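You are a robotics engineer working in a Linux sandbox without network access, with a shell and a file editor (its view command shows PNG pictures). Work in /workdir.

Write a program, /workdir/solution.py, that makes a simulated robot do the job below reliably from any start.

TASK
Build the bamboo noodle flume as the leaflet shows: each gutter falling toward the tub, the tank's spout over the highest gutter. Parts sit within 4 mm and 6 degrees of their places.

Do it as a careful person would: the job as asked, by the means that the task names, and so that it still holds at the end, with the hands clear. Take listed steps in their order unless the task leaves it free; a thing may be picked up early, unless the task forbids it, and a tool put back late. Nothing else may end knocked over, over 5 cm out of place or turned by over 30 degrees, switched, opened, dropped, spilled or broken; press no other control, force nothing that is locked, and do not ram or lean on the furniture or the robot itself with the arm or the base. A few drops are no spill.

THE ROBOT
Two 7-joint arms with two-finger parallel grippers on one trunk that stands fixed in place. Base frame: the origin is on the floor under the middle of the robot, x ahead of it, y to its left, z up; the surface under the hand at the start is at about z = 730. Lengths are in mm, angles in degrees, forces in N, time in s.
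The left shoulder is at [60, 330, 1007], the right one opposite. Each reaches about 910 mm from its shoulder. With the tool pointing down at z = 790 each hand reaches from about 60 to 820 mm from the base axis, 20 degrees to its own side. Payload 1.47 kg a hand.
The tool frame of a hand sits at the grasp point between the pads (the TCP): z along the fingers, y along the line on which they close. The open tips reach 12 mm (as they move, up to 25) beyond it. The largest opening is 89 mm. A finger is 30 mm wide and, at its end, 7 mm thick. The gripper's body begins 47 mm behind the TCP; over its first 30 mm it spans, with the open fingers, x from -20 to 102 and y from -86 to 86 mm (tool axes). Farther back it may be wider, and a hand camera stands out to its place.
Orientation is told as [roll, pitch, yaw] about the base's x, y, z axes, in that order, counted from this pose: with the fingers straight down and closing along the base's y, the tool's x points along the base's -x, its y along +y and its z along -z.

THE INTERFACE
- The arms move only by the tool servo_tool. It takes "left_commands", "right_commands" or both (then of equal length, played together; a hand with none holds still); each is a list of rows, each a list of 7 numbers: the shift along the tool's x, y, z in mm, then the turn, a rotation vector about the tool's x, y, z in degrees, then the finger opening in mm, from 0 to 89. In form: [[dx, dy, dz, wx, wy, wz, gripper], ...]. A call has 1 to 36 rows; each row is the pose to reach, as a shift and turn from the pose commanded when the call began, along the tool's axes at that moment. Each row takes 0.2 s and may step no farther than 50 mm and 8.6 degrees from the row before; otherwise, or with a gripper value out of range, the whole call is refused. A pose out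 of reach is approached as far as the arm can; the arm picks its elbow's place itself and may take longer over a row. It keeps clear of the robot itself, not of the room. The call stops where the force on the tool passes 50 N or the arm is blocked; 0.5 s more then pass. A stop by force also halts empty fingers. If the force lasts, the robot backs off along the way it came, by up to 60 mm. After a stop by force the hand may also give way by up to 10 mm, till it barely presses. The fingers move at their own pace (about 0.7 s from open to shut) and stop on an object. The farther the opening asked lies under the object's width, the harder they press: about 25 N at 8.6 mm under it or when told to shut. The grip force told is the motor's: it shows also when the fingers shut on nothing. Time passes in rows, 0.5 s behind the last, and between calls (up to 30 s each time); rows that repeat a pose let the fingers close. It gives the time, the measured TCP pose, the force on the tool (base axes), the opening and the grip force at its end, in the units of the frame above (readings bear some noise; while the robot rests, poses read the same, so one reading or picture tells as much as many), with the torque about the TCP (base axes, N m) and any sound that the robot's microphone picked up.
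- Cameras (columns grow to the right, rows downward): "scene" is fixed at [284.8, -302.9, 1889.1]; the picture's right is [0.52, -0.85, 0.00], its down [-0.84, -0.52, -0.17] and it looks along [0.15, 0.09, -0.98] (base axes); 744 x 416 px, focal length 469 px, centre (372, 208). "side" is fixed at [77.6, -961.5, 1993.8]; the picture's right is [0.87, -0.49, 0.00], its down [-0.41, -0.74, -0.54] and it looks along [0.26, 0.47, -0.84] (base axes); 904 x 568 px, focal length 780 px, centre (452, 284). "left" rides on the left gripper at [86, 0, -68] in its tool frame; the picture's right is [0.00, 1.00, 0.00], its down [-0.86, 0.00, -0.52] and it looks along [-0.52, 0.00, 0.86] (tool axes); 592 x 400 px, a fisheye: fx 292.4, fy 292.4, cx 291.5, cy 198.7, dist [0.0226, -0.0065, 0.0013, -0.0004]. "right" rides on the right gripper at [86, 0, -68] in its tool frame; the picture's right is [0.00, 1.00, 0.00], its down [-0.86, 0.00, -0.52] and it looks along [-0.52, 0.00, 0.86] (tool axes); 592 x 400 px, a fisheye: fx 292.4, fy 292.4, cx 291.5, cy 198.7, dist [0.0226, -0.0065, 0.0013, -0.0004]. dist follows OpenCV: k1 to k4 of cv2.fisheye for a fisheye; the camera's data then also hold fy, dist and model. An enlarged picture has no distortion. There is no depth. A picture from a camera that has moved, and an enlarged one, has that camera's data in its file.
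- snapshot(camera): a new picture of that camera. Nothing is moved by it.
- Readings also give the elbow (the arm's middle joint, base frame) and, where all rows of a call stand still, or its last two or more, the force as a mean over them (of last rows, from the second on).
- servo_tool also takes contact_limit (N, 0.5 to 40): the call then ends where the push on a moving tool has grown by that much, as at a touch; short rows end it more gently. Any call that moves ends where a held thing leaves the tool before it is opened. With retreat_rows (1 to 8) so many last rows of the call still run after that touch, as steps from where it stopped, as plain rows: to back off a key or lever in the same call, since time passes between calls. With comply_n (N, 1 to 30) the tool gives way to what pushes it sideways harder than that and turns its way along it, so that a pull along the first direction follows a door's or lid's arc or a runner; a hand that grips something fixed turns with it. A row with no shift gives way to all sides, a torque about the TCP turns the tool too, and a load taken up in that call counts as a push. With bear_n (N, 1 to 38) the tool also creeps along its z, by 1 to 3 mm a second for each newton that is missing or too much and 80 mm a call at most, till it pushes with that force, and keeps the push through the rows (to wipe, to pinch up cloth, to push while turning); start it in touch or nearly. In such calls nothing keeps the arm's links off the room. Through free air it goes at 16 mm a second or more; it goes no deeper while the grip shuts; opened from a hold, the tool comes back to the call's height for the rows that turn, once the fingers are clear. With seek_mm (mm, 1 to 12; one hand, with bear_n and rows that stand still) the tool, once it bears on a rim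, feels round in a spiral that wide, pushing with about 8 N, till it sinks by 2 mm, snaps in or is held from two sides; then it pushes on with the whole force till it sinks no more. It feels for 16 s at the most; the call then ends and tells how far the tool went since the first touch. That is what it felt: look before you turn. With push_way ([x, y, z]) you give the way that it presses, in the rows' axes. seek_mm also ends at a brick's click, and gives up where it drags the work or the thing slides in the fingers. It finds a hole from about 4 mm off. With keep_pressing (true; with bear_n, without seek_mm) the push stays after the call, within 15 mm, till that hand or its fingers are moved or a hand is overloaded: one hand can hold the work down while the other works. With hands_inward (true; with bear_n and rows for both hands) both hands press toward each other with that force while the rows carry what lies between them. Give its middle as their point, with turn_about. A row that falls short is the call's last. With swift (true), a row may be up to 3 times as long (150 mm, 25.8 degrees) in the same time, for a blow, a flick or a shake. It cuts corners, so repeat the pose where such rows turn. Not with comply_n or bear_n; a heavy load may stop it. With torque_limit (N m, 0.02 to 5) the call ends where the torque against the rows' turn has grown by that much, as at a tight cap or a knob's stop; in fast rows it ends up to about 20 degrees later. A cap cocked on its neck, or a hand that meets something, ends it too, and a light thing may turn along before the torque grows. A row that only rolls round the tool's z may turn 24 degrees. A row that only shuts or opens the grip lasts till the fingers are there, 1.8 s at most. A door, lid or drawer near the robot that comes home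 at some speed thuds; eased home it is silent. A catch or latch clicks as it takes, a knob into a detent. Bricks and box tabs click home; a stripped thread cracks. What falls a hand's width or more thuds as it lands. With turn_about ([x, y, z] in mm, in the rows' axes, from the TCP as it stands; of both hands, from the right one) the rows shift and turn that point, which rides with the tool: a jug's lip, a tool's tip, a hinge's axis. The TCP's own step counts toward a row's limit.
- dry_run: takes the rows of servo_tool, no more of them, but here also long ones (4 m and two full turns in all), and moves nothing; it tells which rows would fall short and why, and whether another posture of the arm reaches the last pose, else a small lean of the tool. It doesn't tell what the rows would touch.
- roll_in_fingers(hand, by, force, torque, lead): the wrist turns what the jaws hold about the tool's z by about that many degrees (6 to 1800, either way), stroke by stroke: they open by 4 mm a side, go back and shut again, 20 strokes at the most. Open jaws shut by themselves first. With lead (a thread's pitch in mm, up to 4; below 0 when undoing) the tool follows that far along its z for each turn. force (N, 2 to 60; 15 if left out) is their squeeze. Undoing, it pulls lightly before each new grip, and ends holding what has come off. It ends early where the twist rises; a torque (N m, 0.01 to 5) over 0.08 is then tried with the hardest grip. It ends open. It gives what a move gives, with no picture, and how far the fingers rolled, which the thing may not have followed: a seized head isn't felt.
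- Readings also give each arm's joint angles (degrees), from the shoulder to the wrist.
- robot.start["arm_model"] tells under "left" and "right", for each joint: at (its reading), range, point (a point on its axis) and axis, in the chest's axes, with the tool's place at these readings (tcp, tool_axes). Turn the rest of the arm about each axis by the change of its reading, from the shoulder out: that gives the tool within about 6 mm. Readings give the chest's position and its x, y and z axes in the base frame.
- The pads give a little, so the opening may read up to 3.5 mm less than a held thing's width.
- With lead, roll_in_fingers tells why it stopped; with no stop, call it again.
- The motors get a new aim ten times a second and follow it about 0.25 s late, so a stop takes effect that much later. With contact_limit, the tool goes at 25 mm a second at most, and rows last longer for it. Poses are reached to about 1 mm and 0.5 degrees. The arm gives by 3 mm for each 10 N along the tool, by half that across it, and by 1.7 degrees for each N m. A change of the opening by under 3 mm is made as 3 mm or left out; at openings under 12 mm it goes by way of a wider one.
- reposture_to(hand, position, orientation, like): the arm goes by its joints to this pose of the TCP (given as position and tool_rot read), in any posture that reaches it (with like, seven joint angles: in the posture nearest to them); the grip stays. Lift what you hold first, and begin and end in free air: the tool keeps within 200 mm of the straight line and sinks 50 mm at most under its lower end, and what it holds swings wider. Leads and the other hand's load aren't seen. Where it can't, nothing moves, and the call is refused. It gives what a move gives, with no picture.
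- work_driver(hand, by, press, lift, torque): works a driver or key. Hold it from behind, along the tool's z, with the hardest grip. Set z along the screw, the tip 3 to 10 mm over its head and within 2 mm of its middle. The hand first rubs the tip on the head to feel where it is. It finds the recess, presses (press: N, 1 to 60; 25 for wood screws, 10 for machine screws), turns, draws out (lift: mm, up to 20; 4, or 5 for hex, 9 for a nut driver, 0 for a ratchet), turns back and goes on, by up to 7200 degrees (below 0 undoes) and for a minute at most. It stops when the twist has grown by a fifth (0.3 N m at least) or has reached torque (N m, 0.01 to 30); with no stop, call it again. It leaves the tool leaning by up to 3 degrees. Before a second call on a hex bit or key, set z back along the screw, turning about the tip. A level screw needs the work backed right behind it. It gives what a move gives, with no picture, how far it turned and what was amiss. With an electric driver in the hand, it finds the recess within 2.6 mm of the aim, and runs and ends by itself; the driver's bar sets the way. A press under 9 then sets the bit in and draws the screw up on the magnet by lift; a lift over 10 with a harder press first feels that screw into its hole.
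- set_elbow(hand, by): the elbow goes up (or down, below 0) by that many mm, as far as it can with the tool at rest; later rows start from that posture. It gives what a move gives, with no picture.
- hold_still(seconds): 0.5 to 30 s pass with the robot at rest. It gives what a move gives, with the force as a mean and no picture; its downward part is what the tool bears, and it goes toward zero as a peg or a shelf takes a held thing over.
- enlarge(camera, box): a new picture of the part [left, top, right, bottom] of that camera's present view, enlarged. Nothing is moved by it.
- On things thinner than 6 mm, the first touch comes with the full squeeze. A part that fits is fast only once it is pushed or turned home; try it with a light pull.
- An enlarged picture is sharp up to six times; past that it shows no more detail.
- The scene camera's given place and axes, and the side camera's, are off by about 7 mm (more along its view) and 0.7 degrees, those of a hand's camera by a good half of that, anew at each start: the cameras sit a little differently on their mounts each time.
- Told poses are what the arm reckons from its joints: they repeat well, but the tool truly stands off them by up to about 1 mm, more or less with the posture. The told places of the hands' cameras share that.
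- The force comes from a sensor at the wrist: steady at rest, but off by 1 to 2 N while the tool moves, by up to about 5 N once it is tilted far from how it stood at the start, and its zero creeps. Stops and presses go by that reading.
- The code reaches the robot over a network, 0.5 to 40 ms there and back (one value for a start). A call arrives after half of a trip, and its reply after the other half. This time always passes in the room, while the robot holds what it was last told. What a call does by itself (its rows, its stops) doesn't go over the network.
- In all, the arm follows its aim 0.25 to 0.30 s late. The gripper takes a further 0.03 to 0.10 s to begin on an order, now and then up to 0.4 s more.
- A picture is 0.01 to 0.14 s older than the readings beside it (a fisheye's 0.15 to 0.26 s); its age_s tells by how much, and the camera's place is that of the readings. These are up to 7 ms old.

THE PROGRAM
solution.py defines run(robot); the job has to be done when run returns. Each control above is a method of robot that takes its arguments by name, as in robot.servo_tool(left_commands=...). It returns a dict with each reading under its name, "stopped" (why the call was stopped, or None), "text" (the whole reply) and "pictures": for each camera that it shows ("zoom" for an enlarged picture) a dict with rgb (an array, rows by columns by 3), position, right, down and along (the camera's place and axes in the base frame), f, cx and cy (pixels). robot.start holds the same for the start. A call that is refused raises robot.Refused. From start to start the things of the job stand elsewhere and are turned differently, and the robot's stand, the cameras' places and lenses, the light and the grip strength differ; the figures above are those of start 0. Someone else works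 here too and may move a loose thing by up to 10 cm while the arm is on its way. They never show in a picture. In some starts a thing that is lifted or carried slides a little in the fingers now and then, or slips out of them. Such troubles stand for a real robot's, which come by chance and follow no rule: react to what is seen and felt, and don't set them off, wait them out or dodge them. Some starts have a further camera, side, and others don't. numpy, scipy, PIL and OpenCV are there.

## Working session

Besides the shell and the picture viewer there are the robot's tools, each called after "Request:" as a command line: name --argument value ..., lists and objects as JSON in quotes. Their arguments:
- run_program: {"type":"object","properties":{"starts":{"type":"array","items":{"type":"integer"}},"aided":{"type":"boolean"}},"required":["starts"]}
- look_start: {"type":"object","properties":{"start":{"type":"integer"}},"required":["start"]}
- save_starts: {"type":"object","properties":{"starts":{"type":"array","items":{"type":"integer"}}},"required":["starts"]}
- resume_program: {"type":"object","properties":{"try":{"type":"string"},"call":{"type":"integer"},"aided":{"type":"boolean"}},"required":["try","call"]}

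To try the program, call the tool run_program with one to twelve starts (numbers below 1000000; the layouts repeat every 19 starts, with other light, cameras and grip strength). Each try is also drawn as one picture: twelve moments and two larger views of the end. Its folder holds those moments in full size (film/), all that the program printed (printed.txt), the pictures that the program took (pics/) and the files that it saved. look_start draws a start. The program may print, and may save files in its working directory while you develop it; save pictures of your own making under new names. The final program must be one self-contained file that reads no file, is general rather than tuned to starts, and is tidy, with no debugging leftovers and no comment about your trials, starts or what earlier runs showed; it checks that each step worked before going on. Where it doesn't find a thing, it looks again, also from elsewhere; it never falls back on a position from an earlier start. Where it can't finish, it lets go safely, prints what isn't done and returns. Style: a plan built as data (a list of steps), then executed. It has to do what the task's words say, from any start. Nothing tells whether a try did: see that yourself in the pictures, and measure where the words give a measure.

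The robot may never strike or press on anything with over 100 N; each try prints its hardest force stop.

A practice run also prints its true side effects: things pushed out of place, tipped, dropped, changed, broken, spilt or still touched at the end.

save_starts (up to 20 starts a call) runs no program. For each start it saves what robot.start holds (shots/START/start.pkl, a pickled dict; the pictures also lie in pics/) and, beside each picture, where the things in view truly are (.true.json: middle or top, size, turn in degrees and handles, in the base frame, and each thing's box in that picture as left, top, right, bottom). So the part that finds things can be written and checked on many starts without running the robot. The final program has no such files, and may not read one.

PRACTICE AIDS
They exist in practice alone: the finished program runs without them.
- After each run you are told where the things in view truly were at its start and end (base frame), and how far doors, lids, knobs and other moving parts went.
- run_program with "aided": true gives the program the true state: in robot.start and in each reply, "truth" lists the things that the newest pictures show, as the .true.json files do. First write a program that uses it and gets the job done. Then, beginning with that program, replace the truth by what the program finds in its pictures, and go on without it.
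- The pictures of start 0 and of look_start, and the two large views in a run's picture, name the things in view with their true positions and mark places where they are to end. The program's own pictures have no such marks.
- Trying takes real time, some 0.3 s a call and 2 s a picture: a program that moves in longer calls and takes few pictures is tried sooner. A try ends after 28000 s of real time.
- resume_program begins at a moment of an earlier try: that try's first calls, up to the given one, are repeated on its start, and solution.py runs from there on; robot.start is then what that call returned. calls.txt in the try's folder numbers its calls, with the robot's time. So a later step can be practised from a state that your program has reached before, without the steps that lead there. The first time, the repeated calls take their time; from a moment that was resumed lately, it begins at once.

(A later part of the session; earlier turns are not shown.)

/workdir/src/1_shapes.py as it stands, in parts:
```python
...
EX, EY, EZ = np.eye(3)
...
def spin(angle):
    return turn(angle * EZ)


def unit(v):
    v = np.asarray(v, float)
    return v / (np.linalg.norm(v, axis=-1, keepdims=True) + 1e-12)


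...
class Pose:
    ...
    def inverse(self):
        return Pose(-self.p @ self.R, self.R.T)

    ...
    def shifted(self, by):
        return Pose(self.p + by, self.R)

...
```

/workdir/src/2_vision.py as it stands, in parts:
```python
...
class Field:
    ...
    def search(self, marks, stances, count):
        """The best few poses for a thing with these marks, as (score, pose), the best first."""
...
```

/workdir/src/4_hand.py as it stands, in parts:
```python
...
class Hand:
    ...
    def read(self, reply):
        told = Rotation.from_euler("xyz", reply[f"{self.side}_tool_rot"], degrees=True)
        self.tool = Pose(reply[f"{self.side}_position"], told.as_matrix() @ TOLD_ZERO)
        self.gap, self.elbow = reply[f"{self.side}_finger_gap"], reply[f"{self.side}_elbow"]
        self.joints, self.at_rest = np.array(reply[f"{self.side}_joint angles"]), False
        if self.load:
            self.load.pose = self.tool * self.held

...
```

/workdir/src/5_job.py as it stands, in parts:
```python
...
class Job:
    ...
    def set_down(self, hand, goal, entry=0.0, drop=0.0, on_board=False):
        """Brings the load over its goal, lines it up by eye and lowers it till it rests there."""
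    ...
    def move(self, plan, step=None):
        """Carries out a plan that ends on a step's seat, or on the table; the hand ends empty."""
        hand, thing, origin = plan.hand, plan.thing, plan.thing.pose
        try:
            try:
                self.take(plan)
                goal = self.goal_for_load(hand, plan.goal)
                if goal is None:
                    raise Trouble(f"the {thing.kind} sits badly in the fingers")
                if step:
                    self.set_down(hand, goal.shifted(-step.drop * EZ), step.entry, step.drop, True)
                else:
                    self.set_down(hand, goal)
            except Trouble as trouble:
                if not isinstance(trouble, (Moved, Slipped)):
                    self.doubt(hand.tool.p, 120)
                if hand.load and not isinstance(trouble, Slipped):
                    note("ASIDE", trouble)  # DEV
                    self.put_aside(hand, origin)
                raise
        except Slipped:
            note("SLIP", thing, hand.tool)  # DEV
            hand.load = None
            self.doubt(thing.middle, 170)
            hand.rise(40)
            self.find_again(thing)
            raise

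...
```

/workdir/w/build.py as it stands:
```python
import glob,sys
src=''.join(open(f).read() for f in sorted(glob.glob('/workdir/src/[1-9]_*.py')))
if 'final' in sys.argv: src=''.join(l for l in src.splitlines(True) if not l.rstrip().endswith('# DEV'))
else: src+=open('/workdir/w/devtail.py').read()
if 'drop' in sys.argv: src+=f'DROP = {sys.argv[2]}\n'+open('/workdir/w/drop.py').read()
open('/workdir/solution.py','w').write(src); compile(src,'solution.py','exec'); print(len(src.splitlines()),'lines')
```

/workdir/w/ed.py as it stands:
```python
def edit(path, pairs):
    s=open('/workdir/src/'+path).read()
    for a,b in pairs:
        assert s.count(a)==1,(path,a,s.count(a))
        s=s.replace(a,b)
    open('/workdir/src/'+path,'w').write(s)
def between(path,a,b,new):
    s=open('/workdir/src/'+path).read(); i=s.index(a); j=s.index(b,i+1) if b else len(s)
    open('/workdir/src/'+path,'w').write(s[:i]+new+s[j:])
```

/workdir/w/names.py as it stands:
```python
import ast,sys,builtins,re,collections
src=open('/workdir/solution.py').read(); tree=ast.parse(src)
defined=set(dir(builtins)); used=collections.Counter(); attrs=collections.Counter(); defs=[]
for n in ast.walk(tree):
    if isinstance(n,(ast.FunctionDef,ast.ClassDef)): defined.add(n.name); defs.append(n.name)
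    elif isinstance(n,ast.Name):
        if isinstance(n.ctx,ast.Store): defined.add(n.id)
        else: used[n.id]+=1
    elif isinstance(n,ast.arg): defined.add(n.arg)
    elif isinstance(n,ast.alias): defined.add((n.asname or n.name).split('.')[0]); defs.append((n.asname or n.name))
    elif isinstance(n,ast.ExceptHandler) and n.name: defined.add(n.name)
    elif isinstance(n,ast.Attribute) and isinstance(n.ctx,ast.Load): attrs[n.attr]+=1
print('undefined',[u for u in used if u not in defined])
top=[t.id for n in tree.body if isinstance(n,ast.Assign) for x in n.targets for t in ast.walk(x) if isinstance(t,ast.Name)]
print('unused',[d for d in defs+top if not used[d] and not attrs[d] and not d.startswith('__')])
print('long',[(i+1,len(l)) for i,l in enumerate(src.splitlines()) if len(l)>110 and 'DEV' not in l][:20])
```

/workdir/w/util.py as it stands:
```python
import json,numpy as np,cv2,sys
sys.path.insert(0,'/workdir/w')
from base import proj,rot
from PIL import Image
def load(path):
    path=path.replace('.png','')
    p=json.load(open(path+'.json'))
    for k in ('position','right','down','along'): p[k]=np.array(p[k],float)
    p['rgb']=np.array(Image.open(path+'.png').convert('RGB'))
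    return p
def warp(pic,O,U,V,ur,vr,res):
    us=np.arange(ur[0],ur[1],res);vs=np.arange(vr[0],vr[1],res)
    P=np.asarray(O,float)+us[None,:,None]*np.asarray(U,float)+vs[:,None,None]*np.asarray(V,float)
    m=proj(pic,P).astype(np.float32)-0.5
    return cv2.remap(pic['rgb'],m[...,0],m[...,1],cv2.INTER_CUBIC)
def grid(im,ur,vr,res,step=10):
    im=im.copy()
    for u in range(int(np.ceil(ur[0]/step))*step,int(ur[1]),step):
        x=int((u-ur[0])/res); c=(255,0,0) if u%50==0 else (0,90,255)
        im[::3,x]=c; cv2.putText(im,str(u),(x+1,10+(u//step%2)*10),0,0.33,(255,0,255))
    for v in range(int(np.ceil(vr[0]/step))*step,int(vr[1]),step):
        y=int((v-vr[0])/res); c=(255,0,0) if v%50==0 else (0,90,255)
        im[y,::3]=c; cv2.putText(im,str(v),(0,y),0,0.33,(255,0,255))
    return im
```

Request:
run_program --starts '[75,76,77,78,79,80]' --aided true

```text
start 75: the program ran to its end; ended at 1428 s after 1084 calls; force stops 0; side effects: none; picture: runs/022_start75/film.png
truly, at the start (base frame, mm): flume board middle [546.0, -143.0, 740.0], turned -87.0 degrees; tank post middle [400.0, -45.0, 817.0], turned -90.0 degrees; long post middle [399.0, -325.0, 801.0], turned -90.0 degrees; long post middle [399.0, -157.0, 801.0], turned -90.0 degrees; medium post middle [398.0, -381.0, 785.0], turned -90.0 degrees; medium post middle [399.0, -213.0, 785.0], turned -90.0 degrees; short post middle [383.0, 180.0, 762.0], turned 31.0 degrees; short post middle [252.0, -255.0, 762.0], turned 119.0 degrees; bamboo gutter middle [311.0, -8.0, 752.0], turned -89.0 degrees; bamboo gutter middle [320.0, -199.0, 752.0], turned -90.0 degrees; bamboo gutter middle [301.0, -423.0, 752.0], turned -83.0 degrees; bamboo tank middle [469.0, 244.0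, 770.0], turned 115.0 degrees; tank lid middle [398.0, 87.0, 743.0], turned -85.0 degrees; noodle tub middle [684.0, -614.0, 749.0], turned 133.0 degrees; straining basket middle [468.0, -622.0, 752.0], turned -122.0 degrees; dipping cup middle [353.0, 254.0, 758.0], turned 19.0 degrees
truly, at the end (base frame, mm): flume board middle [546.0, -143.0, 740.0], turned -87.0 degrees; tank post middle [557.0, 134.0, 817.0], turned -58.0 degrees; long post middle [564.0, -20.0, 801.0], turned -128.0 degrees; long post middle [560.0, 60.0, 801.0], turned -78.0 degrees; medium post middle [570.0, -160.0, 785.0], turned -57.0 degrees; medium post middle [566.0, -80.0, 785.0], turned -108.0 degrees; short post middle [573.0, -220.0, 769.0], turned 20.0 degrees; short post middle [576.0, -301.0, 769.0], turned 11.0 degrees; bamboo gutter middle [574.0, -259.0, 812.0], turned -87.0 degrees; bamboo gutter middle [562.0, 20.0, 876.0], turned -87.0 degrees; bamboo gutter middle [568.0, -120.0, 844.0], turned -88.0 degrees; bamboo tank middle [557.0, 119.0, 926.0], turned -87.0 degrees; tank lid middle [556.0, 133.0, 972.0], turned -59.0 degrees; noodle tub middle [579.0, -382.0, 762.0], turned 145.0 degrees; straining basket middle [581.0, -381.0, 772.0], turned -89.0 degrees; dipping cup middle [498.0, -54.0, 771.0], turned -94.0 degrees
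tub: the tub isn't in its place
post 4: the medium post isn't in its place
tank: the tank isn't in its place
lid: the lid isn't in its place
first cup: the cup isn't in its place
first cup: the cup wasn't where it had been
The flume is built.

start 76: the program ran to its end; ended at 1324 s after 1015 calls; force stops 0; side effects: none; picture: runs/022_start76/film.png
truly, at the start (base frame, mm): flume board middle [537.0, -250.0, 740.0], turned -90.0 degrees; tank post middle [411.0, -68.0, 817.0], turned -90.0 degrees; long post middle [410.0, -348.0, 801.0], turned -90.0 degrees; long post middle [411.0, -180.0, 801.0], turned -90.0 degrees; medium post middle [416.0, -567.0, 778.0], turned 160.0 degrees; medium post middle [675.0, -156.0, 778.0], turned -139.0 degrees; short post middle [411.0, -124.0, 769.0], turned -90.0 degrees; short post middle [410.0, -292.0, 769.0], turned -90.0 degrees; bamboo gutter middle [327.0, -41.0, 752.0], turned -85.0 degrees; bamboo gutter middle [306.0, -246.0, 752.0], turned -94.0 degrees; bamboo gutter middle [321.0, -500.0, 752.0], turned 89.0 degrees; bamboo tank middle [612.0, 177.0, 770.0], turned 35.0 degrees; tank lid middle [433.0, 150.0, 743.0], turned -123.0 degrees; noodle tub middle [717.0, -570.0, 749.0], turned -180.0 degrees; straining basket middle [572.0, -668.0, 752.0], turned 74.0 degrees; dipping cup middle [322.0, 128.0, 758.0], turned -92.0 degrees
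truly, at the end (base frame, mm): flume board middle [537.0, -250.0, 740.0], turned -90.0 degrees; tank post middle [560.0, 25.0, 817.0], turned -70.0 degrees; long post middle [561.0, -129.0, 801.0], turned -71.0 degrees; long post middle [560.0, -49.0, 801.0], turned -90.0 degrees; medium post middle [560.0, -269.0, 785.0], turned -160.0 degrees; medium post middle [560.0, -189.0, 785.0], turned -98.0 degrees; short post middle [561.0, -329.0, 769.0], turned 170.0 degrees; short post middle [561.0, -410.0, 769.0], turned 170.0 degrees; bamboo gutter middle [560.0, -368.0, 812.0], turned -90.0 degrees; bamboo gutter middle [560.0, -89.0, 876.0], turned -90.0 degrees; bamboo gutter middle [560.0, -228.0, 844.0], turned -90.0 degrees; bamboo tank middle [561.0, 10.0, 926.0], turned -90.0 degrees; tank lid middle [561.0, 25.0, 972.0], turned -138.0 degrees; noodle tub middle [561.0, -489.0, 762.0], turned 169.0 degrees; straining basket middle [560.0, -490.0, 772.0], turned 93.0 degrees; dipping cup middle [494.0, -159.0, 771.0], turned 101.0 degrees
post 4: the medium post isn't in its place
lowest gutter: the gutter isn't in its place
tank: the tank isn't in its place
lid: the lid isn't in its place
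first cup: the cup isn't in its place
The flume is built.

start 77: the program ran to its end; ended at 1545 s after 1189 calls; force stops 0; side effects: none; picture: runs/022_start77/film.png
truly, at the start (base frame, mm): flume board middle [637.0, -200.0, 740.0], turned -90.0 degrees; tank post middle [503.0, -52.0, 817.0], turned -89.0 degrees; long post middle [510.0, -332.0, 801.0], turned -89.0 degrees; long post middle [506.0, -164.0, 801.0], turned -89.0 degrees; medium post middle [754.0, -211.0, 778.0], turned -160.0 degrees; medium post middle [507.0, -220.0, 785.0], turned -89.0 degrees; short post middle [504.0, -108.0, 769.0], turned -89.0 degrees; short post middle [508.0, -276.0, 769.0], turned -89.0 degrees; bamboo gutter middle [424.0, -19.0, 752.0], turned -78.0 degrees; bamboo gutter middle [407.0, -207.0, 752.0], turned -70.0 degrees; bamboo gutter middle [400.0, -410.0, 752.0], turned -96.0 degrees; bamboo tank middle [721.0, 193.0, 770.0], turned -90.0 degrees; tank lid middle [592.0, 242.0, 743.0], turned -116.0 degrees; noodle tub middle [688.0, -651.0, 749.0], turned 92.0 degrees; straining basket middle [566.0, -622.0, 752.0], turned -88.0 degrees; dipping cup middle [452.0, 154.0, 758.0], turned 23.0 degrees
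truly, at the end (base frame, mm): flume board middle [637.0, -200.0, 740.0], turned -90.0 degrees; tank post middle [661.0, 75.0, 817.0], turned -134.0 degrees; long post middle [660.0, 0.0, 801.0], turned -21.0 degrees; long post middle [660.0, -80.0, 801.0], turned -128.0 degrees; medium post middle [660.0, -139.0, 785.0], turned -90.0 degrees; medium post middle [660.0, -220.0, 785.0], turned -149.0 degrees; short post middle [660.0, -279.0, 769.0], turned 11.0 degrees; short post middle [660.0, -359.0, 769.0], turned -20.0 degrees; bamboo gutter middle [660.0, -179.0, 844.0], turned -90.0 degrees; bamboo gutter middle [660.0, -319.0, 812.0], turned -90.0 degrees; bamboo gutter middle [660.0, -38.0, 876.0], turned -90.0 degrees; bamboo tank middle [661.0, 61.0, 926.0], turned -90.0 degrees; tank lid middle [661.0, 75.0, 972.0], turned 178.0 degrees; noodle tub middle [659.0, -441.0, 762.0], turned 111.0 degrees; straining basket middle [660.0, -439.0, 772.0], turned -65.0 degrees; dipping cup middle [594.0, -110.0, 771.0], turned -38.0 degrees
tub: the tub isn't in its place
basket: the basket wasn't where it had been
post 7: the tank post has slid to the fingertips
post 4: the medium post isn't in its place
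lowest gutter: the gutter isn't in its place
tank: the tank isn't in its place
lid: the lid isn't in its place
first cup: the cup isn't in its place
The flume is built.

start 78: the program ran to its end; ended at 1446 s after 1119 calls; force stops 0; side effects: none; picture: runs/022_start78/film.png
truly, at the start (base frame, mm): flume board middle [637.0, -200.0, 740.0], turned -90.0 degrees; tank post middle [500.0, -32.0, 817.0], turned -90.0 degrees; long post middle [500.0, -312.0, 801.0], turned -90.0 degrees; long post middle [500.0, -144.0, 801.0], turned -90.0 degrees; medium post middle [420.0, -524.0, 778.0], turned 34.0 degrees; medium post middle [371.0, -194.0, 778.0], turned -83.0 degrees; short post middle [368.0, -116.0, 762.0], turned 40.0 degrees; short post middle [366.0, -272.0, 762.0], turned -119.0 degrees; bamboo gutter middle [416.0, 25.0, 752.0], turned 80.0 degrees; bamboo gutter middle [435.0, -197.0, 752.0], turned -89.0 degrees; bamboo gutter middle [425.0, -397.0, 752.0], turned -90.0 degrees; bamboo tank middle [857.0, 161.0, 770.0], turned -70.0 degrees; tank lid middle [496.0, 292.0, 743.0], turned -137.0 degrees; noodle tub middle [787.0, -648.0, 749.0], turned 52.0 degrees; straining basket middle [512.0, -586.0, 752.0], turned 83.0 degrees; dipping cup middle [559.0, 151.0, 758.0], turned -97.0 degrees
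truly, at the end (base frame, mm): flume board middle [637.0, -200.0, 740.0], turned -90.0 degrees; tank post middle [660.0, 75.0, 817.0], turned -70.0 degrees; long post middle [659.0, -79.0, 801.0], turned -69.0 degrees; long post middle [660.0, 0.0, 801.0], turned -60.0 degrees; medium post middle [660.0, -138.0, 785.0], turned -176.0 degrees; medium post middle [660.0, -218.0, 785.0], turned -93.0 degrees; short post middle [660.0, -359.0, 769.0], turned 111.0 degrees; short post middle [661.0, -279.0, 769.0], turned 162.0 degrees; bamboo gutter middle [660.0, -318.0, 812.0], turned -89.0 degrees; bamboo gutter middle [661.0, -38.0, 876.0], turned -90.0 degrees; bamboo gutter middle [660.0, -178.0, 844.0], turned -90.0 degrees; bamboo tank middle [660.0, 61.0, 926.0], turned -90.0 degrees; tank lid middle [661.0, 76.0, 972.0], turned 134.0 degrees; noodle tub middle [660.0, -441.0, 762.0], turned 8.0 degrees; straining basket middle [661.0, -438.0, 772.0], turned 93.0 degrees; dipping cup middle [593.0, -109.0, 771.0], turned -174.0 degrees
tub: the tub isn't in its place
post 4: the medium post isn't in its place
lowest gutter: the gutter isn't in its place
tank: the tank wasn't where it had been
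tank: the tank isn't in its place
lid: the lid isn't in its place
first cup: the cup isn't in its place
The flume is built.

start 79: the program ran to its end; ended at 1322 s after 1037 calls; force stops 0; side effects: none; picture: runs/022_start79/film.png
truly, at the start (base frame, mm): flume board middle [538.0, -316.0, 740.0], turned -90.0 degrees; tank post middle [409.0, -128.0, 817.0], turned -91.0 degrees; long post middle [405.0, -407.0, 801.0], turned -91.0 degrees; long post middle [407.0, -239.0, 801.0], turned -91.0 degrees; medium post middle [404.0, -463.0, 785.0], turned -91.0 degrees; medium post middle [320.0, 20.0, 778.0], turned 157.0 degrees; short post middle [313.0, 113.0, 762.0], turned -2.0 degrees; short post middle [658.0, -196.0, 762.0], turned -174.0 degrees; bamboo gutter middle [325.0, -101.0, 752.0], turned -89.0 degrees; bamboo gutter middle [310.0, -303.0, 752.0], turned -103.0 degrees; bamboo gutter middle [295.0, -510.0, 752.0], turned -93.0 degrees; bamboo tank middle [585.0, 118.0, 770.0], turned -55.0 degrees; tank lid middle [407.0, 78.0, 743.0], turned -173.0 degrees; noodle tub middle [714.0, -714.0, 749.0], turned 119.0 degrees; straining basket middle [433.0, -795.0, 752.0], turned -64.0 degrees; dipping cup middle [400.0, -49.0, 758.0], turned 91.0 degrees
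truly, at the end (base frame, mm): flume board middle [538.0, -316.0, 740.0], turned -90.0 degrees; tank post middle [562.0, -41.0, 817.0], turned -92.0 degrees; long post middle [562.0, -195.0, 801.0], turned -1.0 degrees; long post middle [563.0, -114.0, 801.0], turned -51.0 degrees; medium post middle [561.0, -335.0, 785.0], turned -71.0 degrees; medium post middle [561.0, -255.0, 785.0], turned -114.0 degrees; short post middle [561.0, -395.0, 769.0], turned -132.0 degrees; short post middle [560.0, -475.0, 769.0], turned 86.0 degrees; bamboo gutter middle [563.0, -154.0, 876.0], turned -90.0 degrees; bamboo gutter middle [561.0, -294.0, 844.0], turned -90.0 degrees; bamboo gutter middle [561.0, -434.0, 812.0], turned -90.0 degrees; bamboo tank middle [563.0, -55.0, 926.0], turned -90.0 degrees; tank lid middle [563.0, -41.0, 972.0], turned 171.0 degrees; noodle tub middle [560.0, -554.0, 762.0], turned 167.0 degrees; straining basket middle [560.0, -557.0, 772.0], turned -36.0 degrees; dipping cup middle [495.0, -225.0, 771.0], turned -30.0 degrees
tub: the tub isn't in its place
post 4: the medium post isn't in its place
middle gutter: the gutter wasn't where it had been
tank: the tank isn't in its place
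lid: the lid isn't in its place
first cup: the cup isn't in its place
The flume is built.

start 80: the program ran to its end; ended at 1559 s after 1208 calls; force stops 0; side effects: none; picture: runs/022_start80/film.png
truly, at the start (base frame, mm): flume board middle [687.0, -150.0, 740.0], turned -90.0 degrees; tank post middle [550.0, 18.0, 817.0], turned -90.0 degrees; long post middle [550.0, -262.0, 801.0], turned -90.0 degrees; long post middle [550.0, -94.0, 801.0], turned -90.0 degrees; medium post middle [544.0, -382.0, 778.0], turned -127.0 degrees; medium post middle [472.0, -482.0, 778.0], turned 77.0 degrees; short post middle [550.0, -38.0, 769.0], turned -90.0 degrees; short post middle [798.0, -96.0, 762.0], turned 179.0 degrees; bamboo gutter middle [461.0, 89.0, 752.0], turned 94.0 degrees; bamboo gutter middle [468.0, -111.0, 752.0], turned -77.0 degrees; bamboo gutter middle [474.0, -326.0, 752.0], turned -93.0 degrees; bamboo tank middle [628.0, 223.0, 770.0], turned 75.0 degrees; tank lid middle [528.0, 268.0, 743.0], turned 80.0 degrees; noodle tub middle [817.0, -555.0, 749.0], turned 79.0 degrees; straining basket middle [619.0, -626.0, 752.0], turned 1.0 degrees; dipping cup middle [558.0, 109.0, 758.0], turned -97.0 degrees
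truly, at the end (base frame, mm): flume board middle [687.0, -150.0, 740.0], turned -90.0 degrees; tank post middle [710.0, 126.0, 817.0], turned -80.0 degrees; long post middle [710.0, -29.0, 801.0], turned -68.0 degrees; long post middle [710.0, 51.0, 801.0], turned -30.0 degrees; medium post middle [709.0, -89.0, 785.0], turned 32.0 degrees; medium post middle [710.0, -170.0, 785.0], turned 107.0 degrees; short post middle [710.0, -229.0, 769.0], turned -51.0 degrees; short post middle [710.0, -309.0, 769.0], turned -121.0 degrees; bamboo gutter middle [710.0, -269.0, 812.0], turned -90.0 degrees; bamboo gutter middle [710.0, -128.0, 844.0], turned -90.0 degrees; bamboo gutter middle [711.0, 11.0, 876.0], turned -90.0 degrees; bamboo tank middle [710.0, 111.0, 926.0], turned -90.0 degrees; tank lid middle [710.0, 125.0, 972.0], turned 151.0 degrees; noodle tub middle [710.0, -390.0, 762.0], turned 48.0 degrees; straining basket middle [711.0, -393.0, 772.0], turned 16.0 degrees; dipping cup middle [643.0, -60.0, 771.0], turned -169.0 degrees
tub: the tub isn't in its place
post 5: the long post slipped out of the fingers
post 4: the medium post isn't in its place
lowest gutter: the gutter isn't in its place
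tank: the tank isn't in its place
lid: the lid isn't in its place
first cup: the cup isn't in its place
The flume is built.
```

```bash
cd /workdir/w; cat > t22.py <<'E'
from dev import *
import os
for d in sorted(glob.glob('/workdir/runs/01[67]*')+glob.glob('/workdir/runs/02[012]*')):
    if not os.path.exists(d+'/log.txt'): continue
    log=open(d+'/log.txt').read().split('\n'); h=None; by=None; ld=None; low=None
    for l in log:
        m=re.search(r'mounts .*<board \[[^\]]*\] y([-\d.]+)',l)
        if m: by=float(m[1])
        m=re.match(r'\s*(\d+) plan basket (left|right).* h([-\d]+) l([-\d]+) r([-\d]+)\) basket$',l)
        if m: h=[float(m[i]) for i in (3,4,5)]; skew=False
        if 'SKEW basket' in l: skew=True
        m=re.match(r'\s*(\d+) lowered basket (\S+) \[(.*)\]',l)
        if m: low=float(m[2]),np.array(m[3].split()+[0],float)
        m=re.match(r'\s*(\d+) load basket \S+ foot \[([^\]]*)\]',l)
        if m: ld=np.array(m[2].split(),float)
        m=re.match(r'\s*(\d+) verify basket \S+ \[([^\]]*)\] \[(.*)\]',l)
        if m and h and not skew:
            e=spin(by)@np.array(m[2].split(),float); H=spin(h[0]); s=np.sign(h[2])
            before=(low[1]@H+ld)[:2]; after=(e@H)[:2]
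            print(os.path.basename(d),h,'height %.1f'%(low[0]+ld[2]),'before',before*[1,s],'after',after*[1,s],'shift',(after-before)*[1,s]); h=None
E
OMP_NUM_THREADS=1 python3 t22.py 2>&1 | cut -c1-200
```

```text
016_start48 [-29.0, 0.0, 19.0] height 0.4 before [-0.18  0.5 ] after [ 0.34 -1.41] shift [ 0.53 -1.92]
016_start49 [-18.0, -0.0, 20.0] height -0.1 before [-0.02 -0.02] after [ 0.31 -0.63] shift [ 0.34 -0.62]
016_start51 [-30.0, -0.0, 19.0] height 1.3 before [0.13 1.26] after [-0.26  0.66] shift [-0.4  -0.61]
016_start52 [-6.0, 0.0, 19.0] height 0.6 before [ 0.4  -0.27] after [ 0.36 -1.57] shift [-0.04 -1.3 ]
016_start54 [-6.0, 0.0, -20.0] height -1.9 before [-0.55  0.67] after [ 0.38 -1.15] shift [ 0.94 -1.82]
016_start56 [-3.0, 0.0, -19.0] height -0.5 before [0.03 0.21] after [ 0.53 -0.76] shift [ 0.5  -0.96]
017_start52 [-6.0, -0.0, 19.0] height 0.1 before [-0.26 -0.63] after [ 0.24 -1.38] shift [ 0.49 -0.75]
017_start57 [-18.0, 0.0, 19.0] height 0.4 before [-0.32 -0.81] after [-0.26 -1.14] shift [ 0.06 -0.32]
017_start58 [-6.0, 0.0, -19.0] height -1.1 before [-1.1   1.83] after [ 0.31 -1.84] shift [ 1.41 -3.67]
017_start59 [-6.0, -0.0, -19.0] height -0.1 before [ 0.37 -0.43] after [ 0.75 -1.49] shift [ 0.38 -1.06]
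017_start60 [-18.0, -0.0, -19.0] height 0.4 before [ 0.46 -0.24] after [ 0.43 -1.29] shift [-0.03 -1.05]
017_start61 [6.0, -0.0, -20.0] height 0.0 before [ 0.44 -0.78] after [ 0.33 -1.27] shift [-0.11 -0.5 ]
020_start62 [-10.0, -0.0, -19.0] height -0.8 before [-0.66  0.26] after [ 0.66 -2.04] shift [ 1.32 -2.3 ]
020_start64 [-20.0, -0.0, 20.0] height -1.1 before [-0.01 -0.  ] after [1.01 0.15] shift [1.02 0.16]
020_start65 [0.0, -0.0, -19.0] height -0.3 before [-0.4 -0.7] after [-0.2 -1.3] shift [ 0.2 -0.6]
020_start67 [-19.0, -0.0, -19.0] height -0.4 before [-1.18  0.81] after [ 0.45 -1.43] shift [ 1.63 -2.25]
020_start71 [-10.0, 0.0, 19.0] height -0.2 before [ 0.38 -0.44] after [ 0.48 -1.03] shift [ 0.1  -0.59]
020_start72 [-20.0, 0.0, 19.0] height -0.1 before [-0.22  0.51] after [-0.08 -0.67] shift [ 0.15 -1.17]
020_start73 [-10.0, 0.0, 19.0] height -0.9 before [-0.54 -0.4 ] after [-0.5 -1.2] shift [ 0.04 -0.81]
021_start74 [-9.0, -0.0, -19.0] height -0.6 before [-0.02 -0.16] after [ 0.44 -1.6 ] shift [ 0.46 -1.44]
021_start75 [-7.0, 10.0, 19.0] height 0.1 before [-0.01  0.02] after [-0.18 -0.74] shift [-0.17 -0.76]
022_start75 [3.0, 0.0, -19.0] height -0.1 before [0.22 0.11] after [ 1.2  -0.69] shift [ 0.98 -0.8 ]
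022_start76 [-10.0, 0.0, -19.0] height 0.2 before [0.42 0.19] after [0.17 0.38] shift [-0.25  0.19]
022_start77 [-10.0, 0.0, -19.0] height -0.7 before [-0.22  0.32] after [ 0.2  -1.15] shift [ 0.42 -1.47]
022_start78 [-10.0, -0.0, -19.0] height -0.8 before [-1.04  0.37] after [ 0.39 -1.8 ] shift [ 1.43 -2.16]
022_start79 [-30.0, -0.0, 20.0] height 0.4 before [-0.25 -0.13] after [ 0.15 -1.87] shift [ 0.39 -1.75]
022_start80 [-10.0, -0.0, 19.0] height 0.5 before [0.83 0.35] after [ 1.38 -3.21] shift [ 0.55 -3.56]
```

```bash
cd /workdir/w; python3 - <<'E'
from ed import edit
edit('../src/5_job.py',[('''                if step:
                    self.set_down(hand, goal.shifted(-step.drop * EZ), step.entry, step.drop, True)
''','''                if step:                            # a part that drops slides off the lower finger
                    to_hand = unit(((goal * hand.held.inverse()).p - goal.p) * [1, 1, 0])
                    aim = goal.shifted(step.drop * (0.4 * to_hand - EZ))
                    self.set_down(hand, aim, step.entry, step.drop, True)
''')])
E
cd ..; cp -r src w/src_v7; python3 w/odd.py 022 "guess|SKEW|verify|scrutiny|elbow" | cut -c1-170 | head -90
```

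```text
== 022_start75
 124 TROUBLE tub the tub isn't in its place
 353 TROUBLE post 4 the medium post isn't in its place
 673 TROUBLE tank the tank isn't in its place
 764 TROUBLE lid the lid isn't in its place
 908 TROUBLE first cup the cup isn't in its place
 950 absent <cup [504.4 -59.3 749.5] y-88.6 t15> 0.38
 965   robot: right hand out of reach, approached as far as the arm can: row 1
 965 UNFOLD right [-173.0 51.0 138.0 128.0 -37.0 86.0 34.0]
 971 found <cup [494.3 -50.0 743.0] y0.0 t0>
 979 TROUBLE first cup the cup wasn't where it had been
1084 real 1361.01 cpu 87.99
   elbows 5
== 022_start76
  97 lowered tub -4.82 [-0.8 -0.5] (0, 0)
 304 TROUBLE post 4 the medium post isn't in its place
 504 TROUBLE lowest gutter the gutter isn't in its place
 679 TROUBLE tank the tank isn't in its place
 771   robot: right hand out of reach, approached as far as the arm can: row 1
 771 UNFOLD right [-173.0 51.0 138.0 128.0 -37.0 86.0 35.0]
 781   robot: right hand out of reach, approached as far as the arm can: row 1
 781 UNFOLD right [-173.0 51.0 138.0 127.0 -37.0 86.0 34.0]
 787 TROUBLE lid the lid isn't in its place
 855 lowered cup 2.38 [0.6 -0.1] (0, 0)
 877 board 0.84 [0.1 -0.7 1.3]
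 884 TROUBLE first cup the cup isn't in its place
 901 load cup 0.99 foot [2.8 2.2 1.4] rot [2.4 0.5 0.6] 9.20
1015 real 1279.36 cpu 78.82
   elbows 7
== 022_start77
 125 TROUBLE tub the tub isn't in its place
 171 absent <basket [566.3 -622.9 730.2] y0.0 t0> 0.36
 182 found <basket [497.4 -658.1 730.0] y0.0 t0>
 189 TROUBLE basket the basket wasn't where it had been
 244 load tank post 0.98 foot [0.1 -0.1 -17.6] rot [-0.0 0.2 -0.0] 27.60
 244 ASIDE the tank post has slid to the fingertips
 255 TROUBLE post 7 the tank post has slid to the fingertips
 414 TROUBLE post 4 the medium post isn't in its place
 616 TROUBLE lowest gutter the gutter isn't in its place
 791 TROUBLE tank the tank isn't in its place
 883 TROUBLE lid the lid isn't in its place
1044 TROUBLE first cup the cup isn't in its place
1189 real 1401.42 cpu 92.47
   elbows 5
== 022_start78
 127 TROUBLE tub the tub isn't in its place
 363 TROUBLE post 4 the medium post isn't in its place
 575 TROUBLE lowest gutter the gutter isn't in its place
 699 absent <tank [851.7 174.6 730.2] y-70.6 t0> 0.15
 710 found <tank [817.6 127.8 730.0] y-66.2 t0>
 721 TROUBLE tank the tank wasn't where it had been
 778 TROUBLE tank the tank isn't in its place
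 874 TROUBLE lid the lid isn't in its place
 980 TROUBLE first cup the cup isn't in its place
1119 real 1394.32 cpu 96.13
   elbows 6
== 022_start79
 128 TROUBLE tub the tub isn't in its place
 363 TROUBLE post 4 the medium post isn't in its place
 565 confirm <gutter [331.5 -101.3 729.8] y-90.3 t0> 0.29 [5.2 0.5 0.3]
 576 found <gutter [333.8 -25.7 730.0] y-90.5 t0>
 583 TROUBLE middle gutter the gutter wasn't where it had been
 711 TROUBLE tank the tank isn't in its place
 800 TROUBLE lid the lid isn't in its place
 908 TROUBLE first cup the cup isn't in its place
1037 real 1277.28 cpu 83.05
   elbows 3
== 022_start80
 124 TROUBLE tub the tub isn't in its place
 314   robot: stopped in row 13 (right hand): the held thing left the tool; the commanded pose is now the measured one
 314 SLIP <long post [699.2 -47.1 800.5] y18.3 t0> (698,-46,912 h28 l10 r-0)
 325 found <long post [662.7 -100.8 750.0] y0.0 t0>
 331 TROUBLE post 5 the long post slipped out of the fingers
 417   robot: right hand out of reach, approached as far as the arm can: row 1
 417 UNFOLD right [-174.0 50.0 138.0 127.0 -36.0 86.0 34.0]
 447 TROUBLE post 4 the medium post isn't in its place
 568 plan post 1 right 9.35 True (796,-97,779 h30 l20 r0) (710,-312,786 h90 l20 r0) short post
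 657 TROUBLE lowest gutter the gutter isn't in its place
 682 load gutter 0.97 foot [-0.4 -2.5 -0.0] rot [-4.1 0.1 0.2] 43.10
 790 load gutter 0.99 foot [14.2 -0.5 -8.4] rot [-0.3 21.3 -0.6] 43.60
 799   robot: left hand out of reach, approached as far as the arm can: row 1 (row 1: the arm is stretched; short by 4.0 mm and 1.0 degrees)
 807   robot: left hand out of reach, approached as far as the arm can: row 3 (row 3: the arm is stretched; short by 7.0 mm and 0.0 degrees)
 835 board 0.96 [-2.0 -0.9 4.5]
 845 board 0.00 [-0.0 -0.0 -0.0]
 869 TROUBLE tank the tank isn't in its place
 961 TROUBLE lid the lid isn't in its place
1058 TROUBLE first cup the cup isn't in its place
1208 real 1443.23 cpu 95.59
   elbows 9
```

```bash
cd /workdir; python3 w/build.py final; python3 w/names.py; grep -n -i -E "DEV|note\(|open\(|truth|pickle|trial|start [0-9]|TODO|debug" solution.py | head; awk 'length>110' solution.py | wc -l; grep -n "#" solution.py | grep -v "# ---" | cut -c1-150
```

```text
2017 lines
undefined []
unused ['run']
long []
699:        trials = leaders[rng.integers(len(leaders), size=900)]
700:        trials = np.vstack([leaders, trials + rng.uniform(-spread, spread, trials.shape)])
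701:        k = np.rint((trials @ rates.T - offsets[0]) / (offsets[1] - offsets[0])).astype(int)
702:        merit = smooth[rows, k.clip(0, len(offsets) - 1)].sum(1) - 1.5 * (trials ** 2).sum(1)
703:        leaders = trials[np.argsort(-merit)[:10]]
0
25:# Geometry
105:# The things of the job
228:POST_XS = (159.0, 79.0, 19.0, -61.0, -121.0, -201.0, -275.2)       # from the tub to the tank
230:GUTTER_FRAME = Pose([0, 0, 38.1], turn(4.0 * EY))                  # the trough's axis; x falls
231:GUTTER_TWIN = GUTTER_FRAME * Pose(R=spin(180)) * GUTTER_FRAME.inverse()     # only the feet differ
368:        self.seat = None                            # its pose on the board, once it is in place
449:# The gripper, in the tool's frame
479:# Seeing
482:# Colours as logarithms relative to the table top: (brightness, red - green, green - blue),
483:# then the spread of each.
512:        if "dist" in picture:                       # the gripper's body fills the lowest rows
823:# What is where
834:        self.footholds = []                         # spots where parts were seen to stand
835:        self.last_seen = {}                         # kind: where a part of it went missing
991:# The arms
1029:        self.load = None                            # the part in the fingers
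1030:        self.held = None                            # its pose in the tool's frame
1031:        self.grip = None                            # the way that it is held
1032:        self.whole_view = None                      # the last picture that wasn't enlarged
1063:    # What the arm can do
1191:    # What the arm does
1308:# Choosing hand and grasp
1368:# grasp: the tool in the part's frame; direct: whether the goal is the part's place in the flume.
1453:# The job
1456:# seat: the part's origin in the board's frame; entry: how far above the seat it meets what takes
1457:# it; drop: how far above the seat it is let go; needs: the steps that it rests on or overlaps.
1519:        self.done = {}                              # step name: the part in its place
1520:        self.doubted = set()                        # done steps whose parts may have been knocked
1522:        self.shunned = {step.name: [] for step in STEPS}    # the grasps that have failed in each
1531:    # Looking
1749:    # Handling
1881:                if step:                            # a part that drops slides off the lower finger
1900:    # Going through the steps
```

Request:
run_program --starts '[81,82,83,84,85,88]'

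```text
start 81: the program ran to its end; ended at 1077 s after 797 calls; force stops 0; side effects: none; picture: runs/023_start81/film.png
truly, at the start (base frame, mm): flume board middle [537.0, -250.0, 740.0], turned -90.0 degrees; tank post middle [408.0, -62.0, 817.0], turned -89.0 degrees; long post middle [410.0, -342.0, 801.0], turned -89.0 degrees; long post middle [409.0, -174.0, 801.0], turned -89.0 degrees; medium post middle [536.0, -750.0, 778.0], turned 100.0 degrees; medium post middle [409.0, -230.0, 785.0], turned -89.0 degrees; short post middle [501.0, 109.0, 762.0], turned -154.0 degrees; short post middle [654.0, -336.0, 762.0], turned 61.0 degrees; bamboo gutter middle [298.0, -22.0, 752.0], turned -87.0 degrees; bamboo gutter middle [344.0, -225.0, 752.0], turned -91.0 degrees; bamboo gutter middle [313.0, -475.0, 752.0], turned -88.0 degrees; bamboo tank middle [597.0, 197.0, 770.0], turned -12.0 degrees; tank lid middle [441.0, 203.0, 743.0], turned 61.0 degrees; noodle tub middle [721.0, -657.0, 749.0], turned 158.0 degrees; straining basket middle [422.0, -707.0, 752.0], turned 146.0 degrees; dipping cup middle [375.0, 63.0, 758.0], turned 70.0 degrees
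truly, at the end (base frame, mm): flume board middle [537.0, -250.0, 740.0], turned -90.0 degrees; tank post middle [559.0, 26.0, 817.0], turned -69.0 degrees; long post middle [560.0, -129.0, 801.0], turned -69.0 degrees; long post middle [559.0, -49.0, 801.0], turned -79.0 degrees; medium post middle [560.0, -190.0, 785.0], turned -150.0 degrees; medium post middle [560.0, -268.0, 785.0], turned -99.0 degrees; short post middle [561.0, -409.0, 769.0], turned 4.0 degrees; short post middle [560.0, -329.0, 769.0], turned 126.0 degrees; bamboo gutter middle [560.0, -369.0, 812.0], turned -90.0 degrees; bamboo gutter middle [560.0, -88.0, 876.0], turned -89.0 degrees; bamboo gutter middle [561.0, -228.0, 844.0], turned -90.0 degrees; bamboo tank middle [560.0, 10.0, 926.0], turned -90.0 degrees; tank lid middle [561.0, 25.0, 972.0], turned 51.0 degrees; noodle tub middle [559.0, -491.0, 762.0], turned 137.0 degrees; straining basket middle [562.0, -488.0, 772.0], turned 177.0 degrees; dipping cup middle [493.0, -159.0, 771.0], turned 14.0 degrees
post 1: the short post slipped out of the fingers
The flume is built.

start 82: the program ran to its end; ended at 1046 s after 757 calls; force stops 0; side effects: none; picture: runs/023_start82/film.png
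truly, at the start (base frame, mm): flume board middle [637.0, -150.0, 740.0], turned -90.0 degrees; tank post middle [506.0, 14.0, 817.0], turned -92.0 degrees; long post middle [494.0, -266.0, 801.0], turned -92.0 degrees; long post middle [501.0, -98.0, 801.0], turned -92.0 degrees; medium post middle [491.0, -322.0, 785.0], turned -92.0 degrees; medium post middle [770.0, -157.0, 778.0], turned -15.0 degrees; short post middle [546.0, 203.0, 762.0], turned -54.0 degrees; short post middle [412.0, -361.0, 762.0], turned 82.0 degrees; bamboo gutter middle [427.0, 186.0, 752.0], turned -94.0 degrees; bamboo gutter middle [416.0, -142.0, 752.0], turned -98.0 degrees; bamboo gutter middle [409.0, -486.0, 752.0], turned -87.0 degrees; bamboo tank middle [701.0, 216.0, 770.0], turned -83.0 degrees; tank lid middle [513.0, 130.0, 743.0], turned 178.0 degrees; noodle tub middle [745.0, -609.0, 749.0], turned -31.0 degrees; straining basket middle [574.0, -593.0, 752.0], turned -107.0 degrees; dipping cup middle [641.0, 373.0, 758.0], turned 114.0 degrees
truly, at the end (base frame, mm): flume board middle [637.0, -150.0, 740.0], turned -90.0 degrees; tank post middle [661.0, 125.0, 817.0], turned -73.0 degrees; long post middle [660.0, -29.0, 801.0], turned -123.0 degrees; long post middle [660.0, 50.0, 801.0], turned -133.0 degrees; medium post middle [660.0, -89.0, 785.0], turned 47.0 degrees; medium post middle [660.0, -169.0, 785.0], turned 35.0 degrees; short post middle [661.0, -229.0, 769.0], turned -34.0 degrees; short post middle [661.0, -308.0, 769.0], turned -118.0 degrees; bamboo gutter middle [661.0, -268.0, 812.0], turned -90.0 degrees; bamboo gutter middle [659.0, -129.0, 844.0], turned -90.0 degrees; bamboo gutter middle [661.0, 12.0, 876.0], turned -90.0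 degrees; bamboo tank middle [661.0, 110.0, 926.0], turned -90.0 degrees; tank lid middle [660.0, 125.0, 972.0], turned 148.0 degrees; noodle tub middle [661.0, -390.0, 762.0], turned -1.0 degrees; straining basket middle [661.0, -392.0, 772.0], turned -87.0 degrees; dipping cup middle [594.0, -60.0, 771.0], turned 90.0 degrees
basket: the basket slipped out of the fingers
The flume is built.

start 83: the program ran to its end; ended at 1028 s after 766 calls; force stops 0; side effects: none; picture: runs/023_start83/film.png
truly, at the start (base frame, mm): flume board middle [637.0, -300.0, 740.0], turned -90.0 degrees; tank post middle [515.0, -124.0, 817.0], turned -91.0 degrees; long post middle [510.0, -404.0, 801.0], turned -91.0 degrees; long post middle [513.0, -236.0, 801.0], turned -91.0 degrees; medium post middle [572.0, -680.0, 778.0], turned -148.0 degrees; medium post middle [508.0, -578.0, 778.0], turned -24.0 degrees; short post middle [509.0, -50.0, 762.0], turned 142.0 degrees; short post middle [770.0, -461.0, 762.0], turned -55.0 degrees; bamboo gutter middle [434.0, -101.0, 752.0], turned -90.0 degrees; bamboo gutter middle [402.0, -290.0, 752.0], turned -98.0 degrees; bamboo gutter middle [410.0, -472.0, 752.0], turned -79.0 degrees; bamboo tank middle [574.0, 189.0, 770.0], turned 85.0 degrees; tank lid middle [513.0, 83.0, 743.0], turned -38.0 degrees; noodle tub middle [730.0, -699.0, 749.0], turned 165.0 degrees; straining basket middle [542.0, -789.0, 752.0], turned -1.0 degrees; dipping cup middle [728.0, 131.0, 758.0], turned -82.0 degrees
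truly, at the end (base frame, mm): flume board middle [637.0, -300.0, 740.0], turned -90.0 degrees; tank post middle [660.0, -24.0, 817.0], turned -79.0 degrees; long post middle [660.0, -179.0, 801.0], turned -71.0 degrees; long post middle [659.0, -100.0, 801.0], turned -51.0 degrees; medium post middle [660.0, -239.0, 785.0], turned -49.0 degrees; medium post middle [660.0, -319.0, 785.0], turned 9.0 degrees; short post middle [661.0, -459.0, 769.0], turned 22.0 degrees; short post middle [661.0, -379.0, 769.0], turned 25.0 degrees; bamboo gutter middle [661.0, -418.0, 812.0], turned -90.0 degrees; bamboo gutter middle [660.0, -138.0, 876.0], turned -90.0 degrees; bamboo gutter middle [660.0, -278.0, 844.0], turned -90.0 degrees; bamboo tank middle [660.0, -38.0, 926.0], turned -89.0 degrees; tank lid middle [660.0, -24.0, 972.0], turned -48.0 degrees; noodle tub middle [661.0, -540.0, 762.0], turned -156.0 degrees; straining basket middle [660.0, -543.0, 772.0], turned 30.0 degrees; dipping cup middle [593.0, -209.0, 771.0], turned -93.0 degrees
first cup: the cup wasn't where it had been
The flume is built.

start 84: the program ran to its end; ended at 1008 s after 723 calls; force stops 0; side effects: none; picture: runs/023_start84/film.png
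truly, at the start (base frame, mm): flume board middle [587.0, -150.0, 740.0], turned -90.0 degrees; tank post middle [444.0, 32.0, 817.0], turned -89.0 degrees; long post middle [451.0, -248.0, 801.0], turned -89.0 degrees; long post middle [447.0, -80.0, 801.0], turned -89.0 degrees; medium post middle [452.0, -304.0, 785.0], turned -89.0 degrees; medium post middle [448.0, -136.0, 785.0], turned -89.0 degrees; short post middle [728.0, 66.0, 762.0], turned 128.0 degrees; short post middle [449.0, -192.0, 769.0], turned -89.0 degrees; bamboo gutter middle [353.0, 51.0, 752.0], turned -94.0 degrees; bamboo gutter middle [359.0, -163.0, 752.0], turned -96.0 degrees; bamboo gutter middle [347.0, -343.0, 752.0], turned -93.0 degrees; bamboo tank middle [703.0, 284.0, 770.0], turned 85.0 degrees; tank lid middle [382.0, 221.0, 743.0], turned 61.0 degrees; noodle tub middle [815.0, -527.0, 749.0], turned -65.0 degrees; straining basket middle [399.0, -584.0, 752.0], turned -112.0 degrees; dipping cup middle [513.0, 211.0, 758.0], turned 107.0 degrees
truly, at the end (base frame, mm): flume board middle [587.0, -150.0, 740.0], turned -90.0 degrees; tank post middle [609.0, 125.0, 817.0], turned -69.0 degrees; long post middle [609.0, -28.0, 801.0], turned -58.0 degrees; long post middle [610.0, 52.0, 801.0], turned -98.0 degrees; medium post middle [610.0, -169.0, 785.0], turned -69.0 degrees; medium post middle [610.0, -88.0, 785.0], turned -99.0 degrees; short post middle [610.0, -309.0, 769.0], turned 158.0 degrees; short post middle [610.0, -229.0, 769.0], turned 41.0 degrees; bamboo gutter middle [611.0, -268.0, 812.0], turned -90.0 degrees; bamboo gutter middle [610.0, -128.0, 844.0], turned -90.0 degrees; bamboo gutter middle [610.0, 12.0, 876.0], turned -90.0 degrees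; bamboo tank middle [610.0, 110.0, 926.0], turned -90.0 degrees; tank lid middle [611.0, 125.0, 972.0], turned 61.0 degrees; noodle tub middle [610.0, -389.0, 762.0], turned 5.0 degrees; straining basket middle [610.0, -388.0, 772.0], turned -82.0 degrees; dipping cup middle [543.0, -200.0, 771.0], turned -163.0 degrees
The flume is built.

start 85: the program ran to its end; ended at 939 s after 718 calls; force stops 0; side effects: none; picture: runs/023_start85/film.png
truly, at the start (base frame, mm): flume board middle [522.0, -223.0, 740.0], turned -90.0 degrees; tank post middle [400.0, -32.0, 817.0], turned -90.0 degrees; long post middle [400.0, -312.0, 801.0], turned -90.0 degrees; long post middle [400.0, -144.0, 801.0], turned -90.0 degrees; medium post middle [391.0, -439.0, 778.0], turned 116.0 degrees; medium post middle [347.0, -72.0, 778.0], turned -166.0 degrees; short post middle [382.0, 162.0, 762.0], turned 23.0 degrees; short post middle [400.0, -256.0, 769.0], turned -90.0 degrees; bamboo gutter middle [319.0, 48.0, 752.0], turned -88.0 degrees; bamboo gutter middle [317.0, -206.0, 752.0], turned -90.0 degrees; bamboo gutter middle [320.0, -394.0, 752.0], turned -90.0 degrees; bamboo tank middle [654.0, 259.0, 770.0], turned -80.0 degrees; tank lid middle [543.0, 313.0, 743.0], turned -8.0 degrees; noodle tub middle [575.0, -652.0, 749.0], turned 85.0 degrees; straining basket middle [439.0, -629.0, 752.0], turned 77.0 degrees; dipping cup middle [509.0, 174.0, 758.0], turned 162.0 degrees
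truly, at the end (base frame, mm): flume board middle [522.0, -223.0, 740.0], turned -90.0 degrees; tank post middle [543.0, 52.0, 817.0], turned -89.0 degrees; long post middle [544.0, -103.0, 801.0], turned -60.0 degrees; long post middle [543.0, -22.0, 801.0], turned -100.0 degrees; medium post middle [546.0, -242.0, 785.0], turned 147.0 degrees; medium post middle [544.0, -162.0, 785.0], turned 174.0 degrees; short post middle [545.0, -302.0, 769.0], turned 34.0 degrees; short post middle [546.0, -382.0, 769.0], turned -180.0 degrees; bamboo gutter middle [546.0, -341.0, 812.0], turned -89.0 degrees; bamboo gutter middle [545.0, -202.0, 844.0], turned -90.0 degrees; bamboo gutter middle [544.0, -61.0, 876.0], turned -90.0 degrees; bamboo tank middle [544.0, 37.0, 926.0], turned -90.0 degrees; tank lid middle [543.0, 52.0, 972.0], turned -38.0 degrees; noodle tub middle [546.0, -464.0, 762.0], turned 105.0 degrees; straining basket middle [548.0, -461.0, 772.0], turned 98.0 degrees; dipping cup middle [479.0, -272.0, 771.0], turned -144.0 degrees
The flume is built.

start 88: the program ran to its end; ended at 1134 s after 798 calls; force stops 0; side effects: none; picture: runs/023_start88/film.png
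truly, at the start (base frame, mm): flume board middle [684.0, -118.0, 740.0], turned 88.0 degrees; tank post middle [541.0, 95.0, 817.0], turned -91.0 degrees; long post middle [536.0, -185.0, 801.0], turned -91.0 degrees; long post middle [539.0, -17.0, 801.0], turned -91.0 degrees; medium post middle [474.0, -474.0, 778.0], turned -99.0 degrees; medium post middle [538.0, -73.0, 785.0], turned -91.0 degrees; short post middle [555.0, 165.0, 762.0], turned -34.0 degrees; short post middle [419.0, -262.0, 762.0], turned 78.0 degrees; bamboo gutter middle [453.0, 78.0, 752.0], turned -90.0 degrees; bamboo gutter middle [470.0, -99.0, 752.0], turned -90.0 degrees; bamboo gutter middle [470.0, -294.0, 752.0], turned -90.0 degrees; bamboo tank middle [753.0, 401.0, 770.0], turned -170.0 degrees; tank lid middle [761.0, 294.0, 743.0], turned -166.0 degrees; noodle tub middle [796.0, -541.0, 749.0], turned 58.0 degrees; straining basket middle [626.0, -559.0, 752.0], turned 151.0 degrees; dipping cup middle [545.0, 292.0, 758.0], turned 48.0 degrees
truly, at the end (base frame, mm): flume board middle [684.0, -118.0, 740.0], turned 88.0 degrees; tank post middle [653.0, -392.0, 817.0], turned -133.0 degrees; long post middle [656.0, -318.0, 801.0], turned -53.0 degrees; long post middle [658.0, -238.0, 801.0], turned -153.0 degrees; medium post middle [662.0, -99.0, 785.0], turned -61.0 degrees; medium post middle [660.0, -179.0, 785.0], turned 167.0 degrees; short post middle [664.0, -39.0, 769.0], turned -37.0 degrees; short post middle [667.0, 42.0, 769.0], turned -13.0 degrees; bamboo gutter middle [665.0, 1.0, 812.0], turned 88.0 degrees; bamboo gutter middle [657.0, -278.0, 876.0], turned 88.0 degrees; bamboo gutter middle [661.0, -139.0, 844.0], turned 88.0 degrees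; bamboo tank middle [654.0, -378.0, 926.0], turned 88.0 degrees; tank lid middle [654.0, -393.0, 972.0], turned 102.0 degrees; noodle tub middle [669.0, 122.0, 762.0], turned 114.0 degrees; straining basket middle [667.0, 121.0, 772.0], turned 169.0 degrees; dipping cup middle [729.0, -70.0, 771.0], turned 136.0 degrees
The flume is built.
```

```bash
cd /workdir/w; python3 - <<'E'
from ed import edit
edit('../src/5_job.py',[('''                if step:                            # a part that drops slides off the lower finger
''','''                if step:                            # a part that is dropped lands nearer the hand
'''),('aim = goal.shifted(step.drop * (0.4 * to_hand - EZ))','aim = goal.shifted(-step.drop * (EZ + 0.4 * to_hand))')])
E
cd ..; ls runs/023_start85/film | tail -5; python3 -c "
from PIL import Image
print(Image.open('runs/023_start85/film.png').size)"
```

```text
07_418s.png
08_581s.png
09_757s.png
10_841s.png
11_939s.png
(1280, 1000)
```

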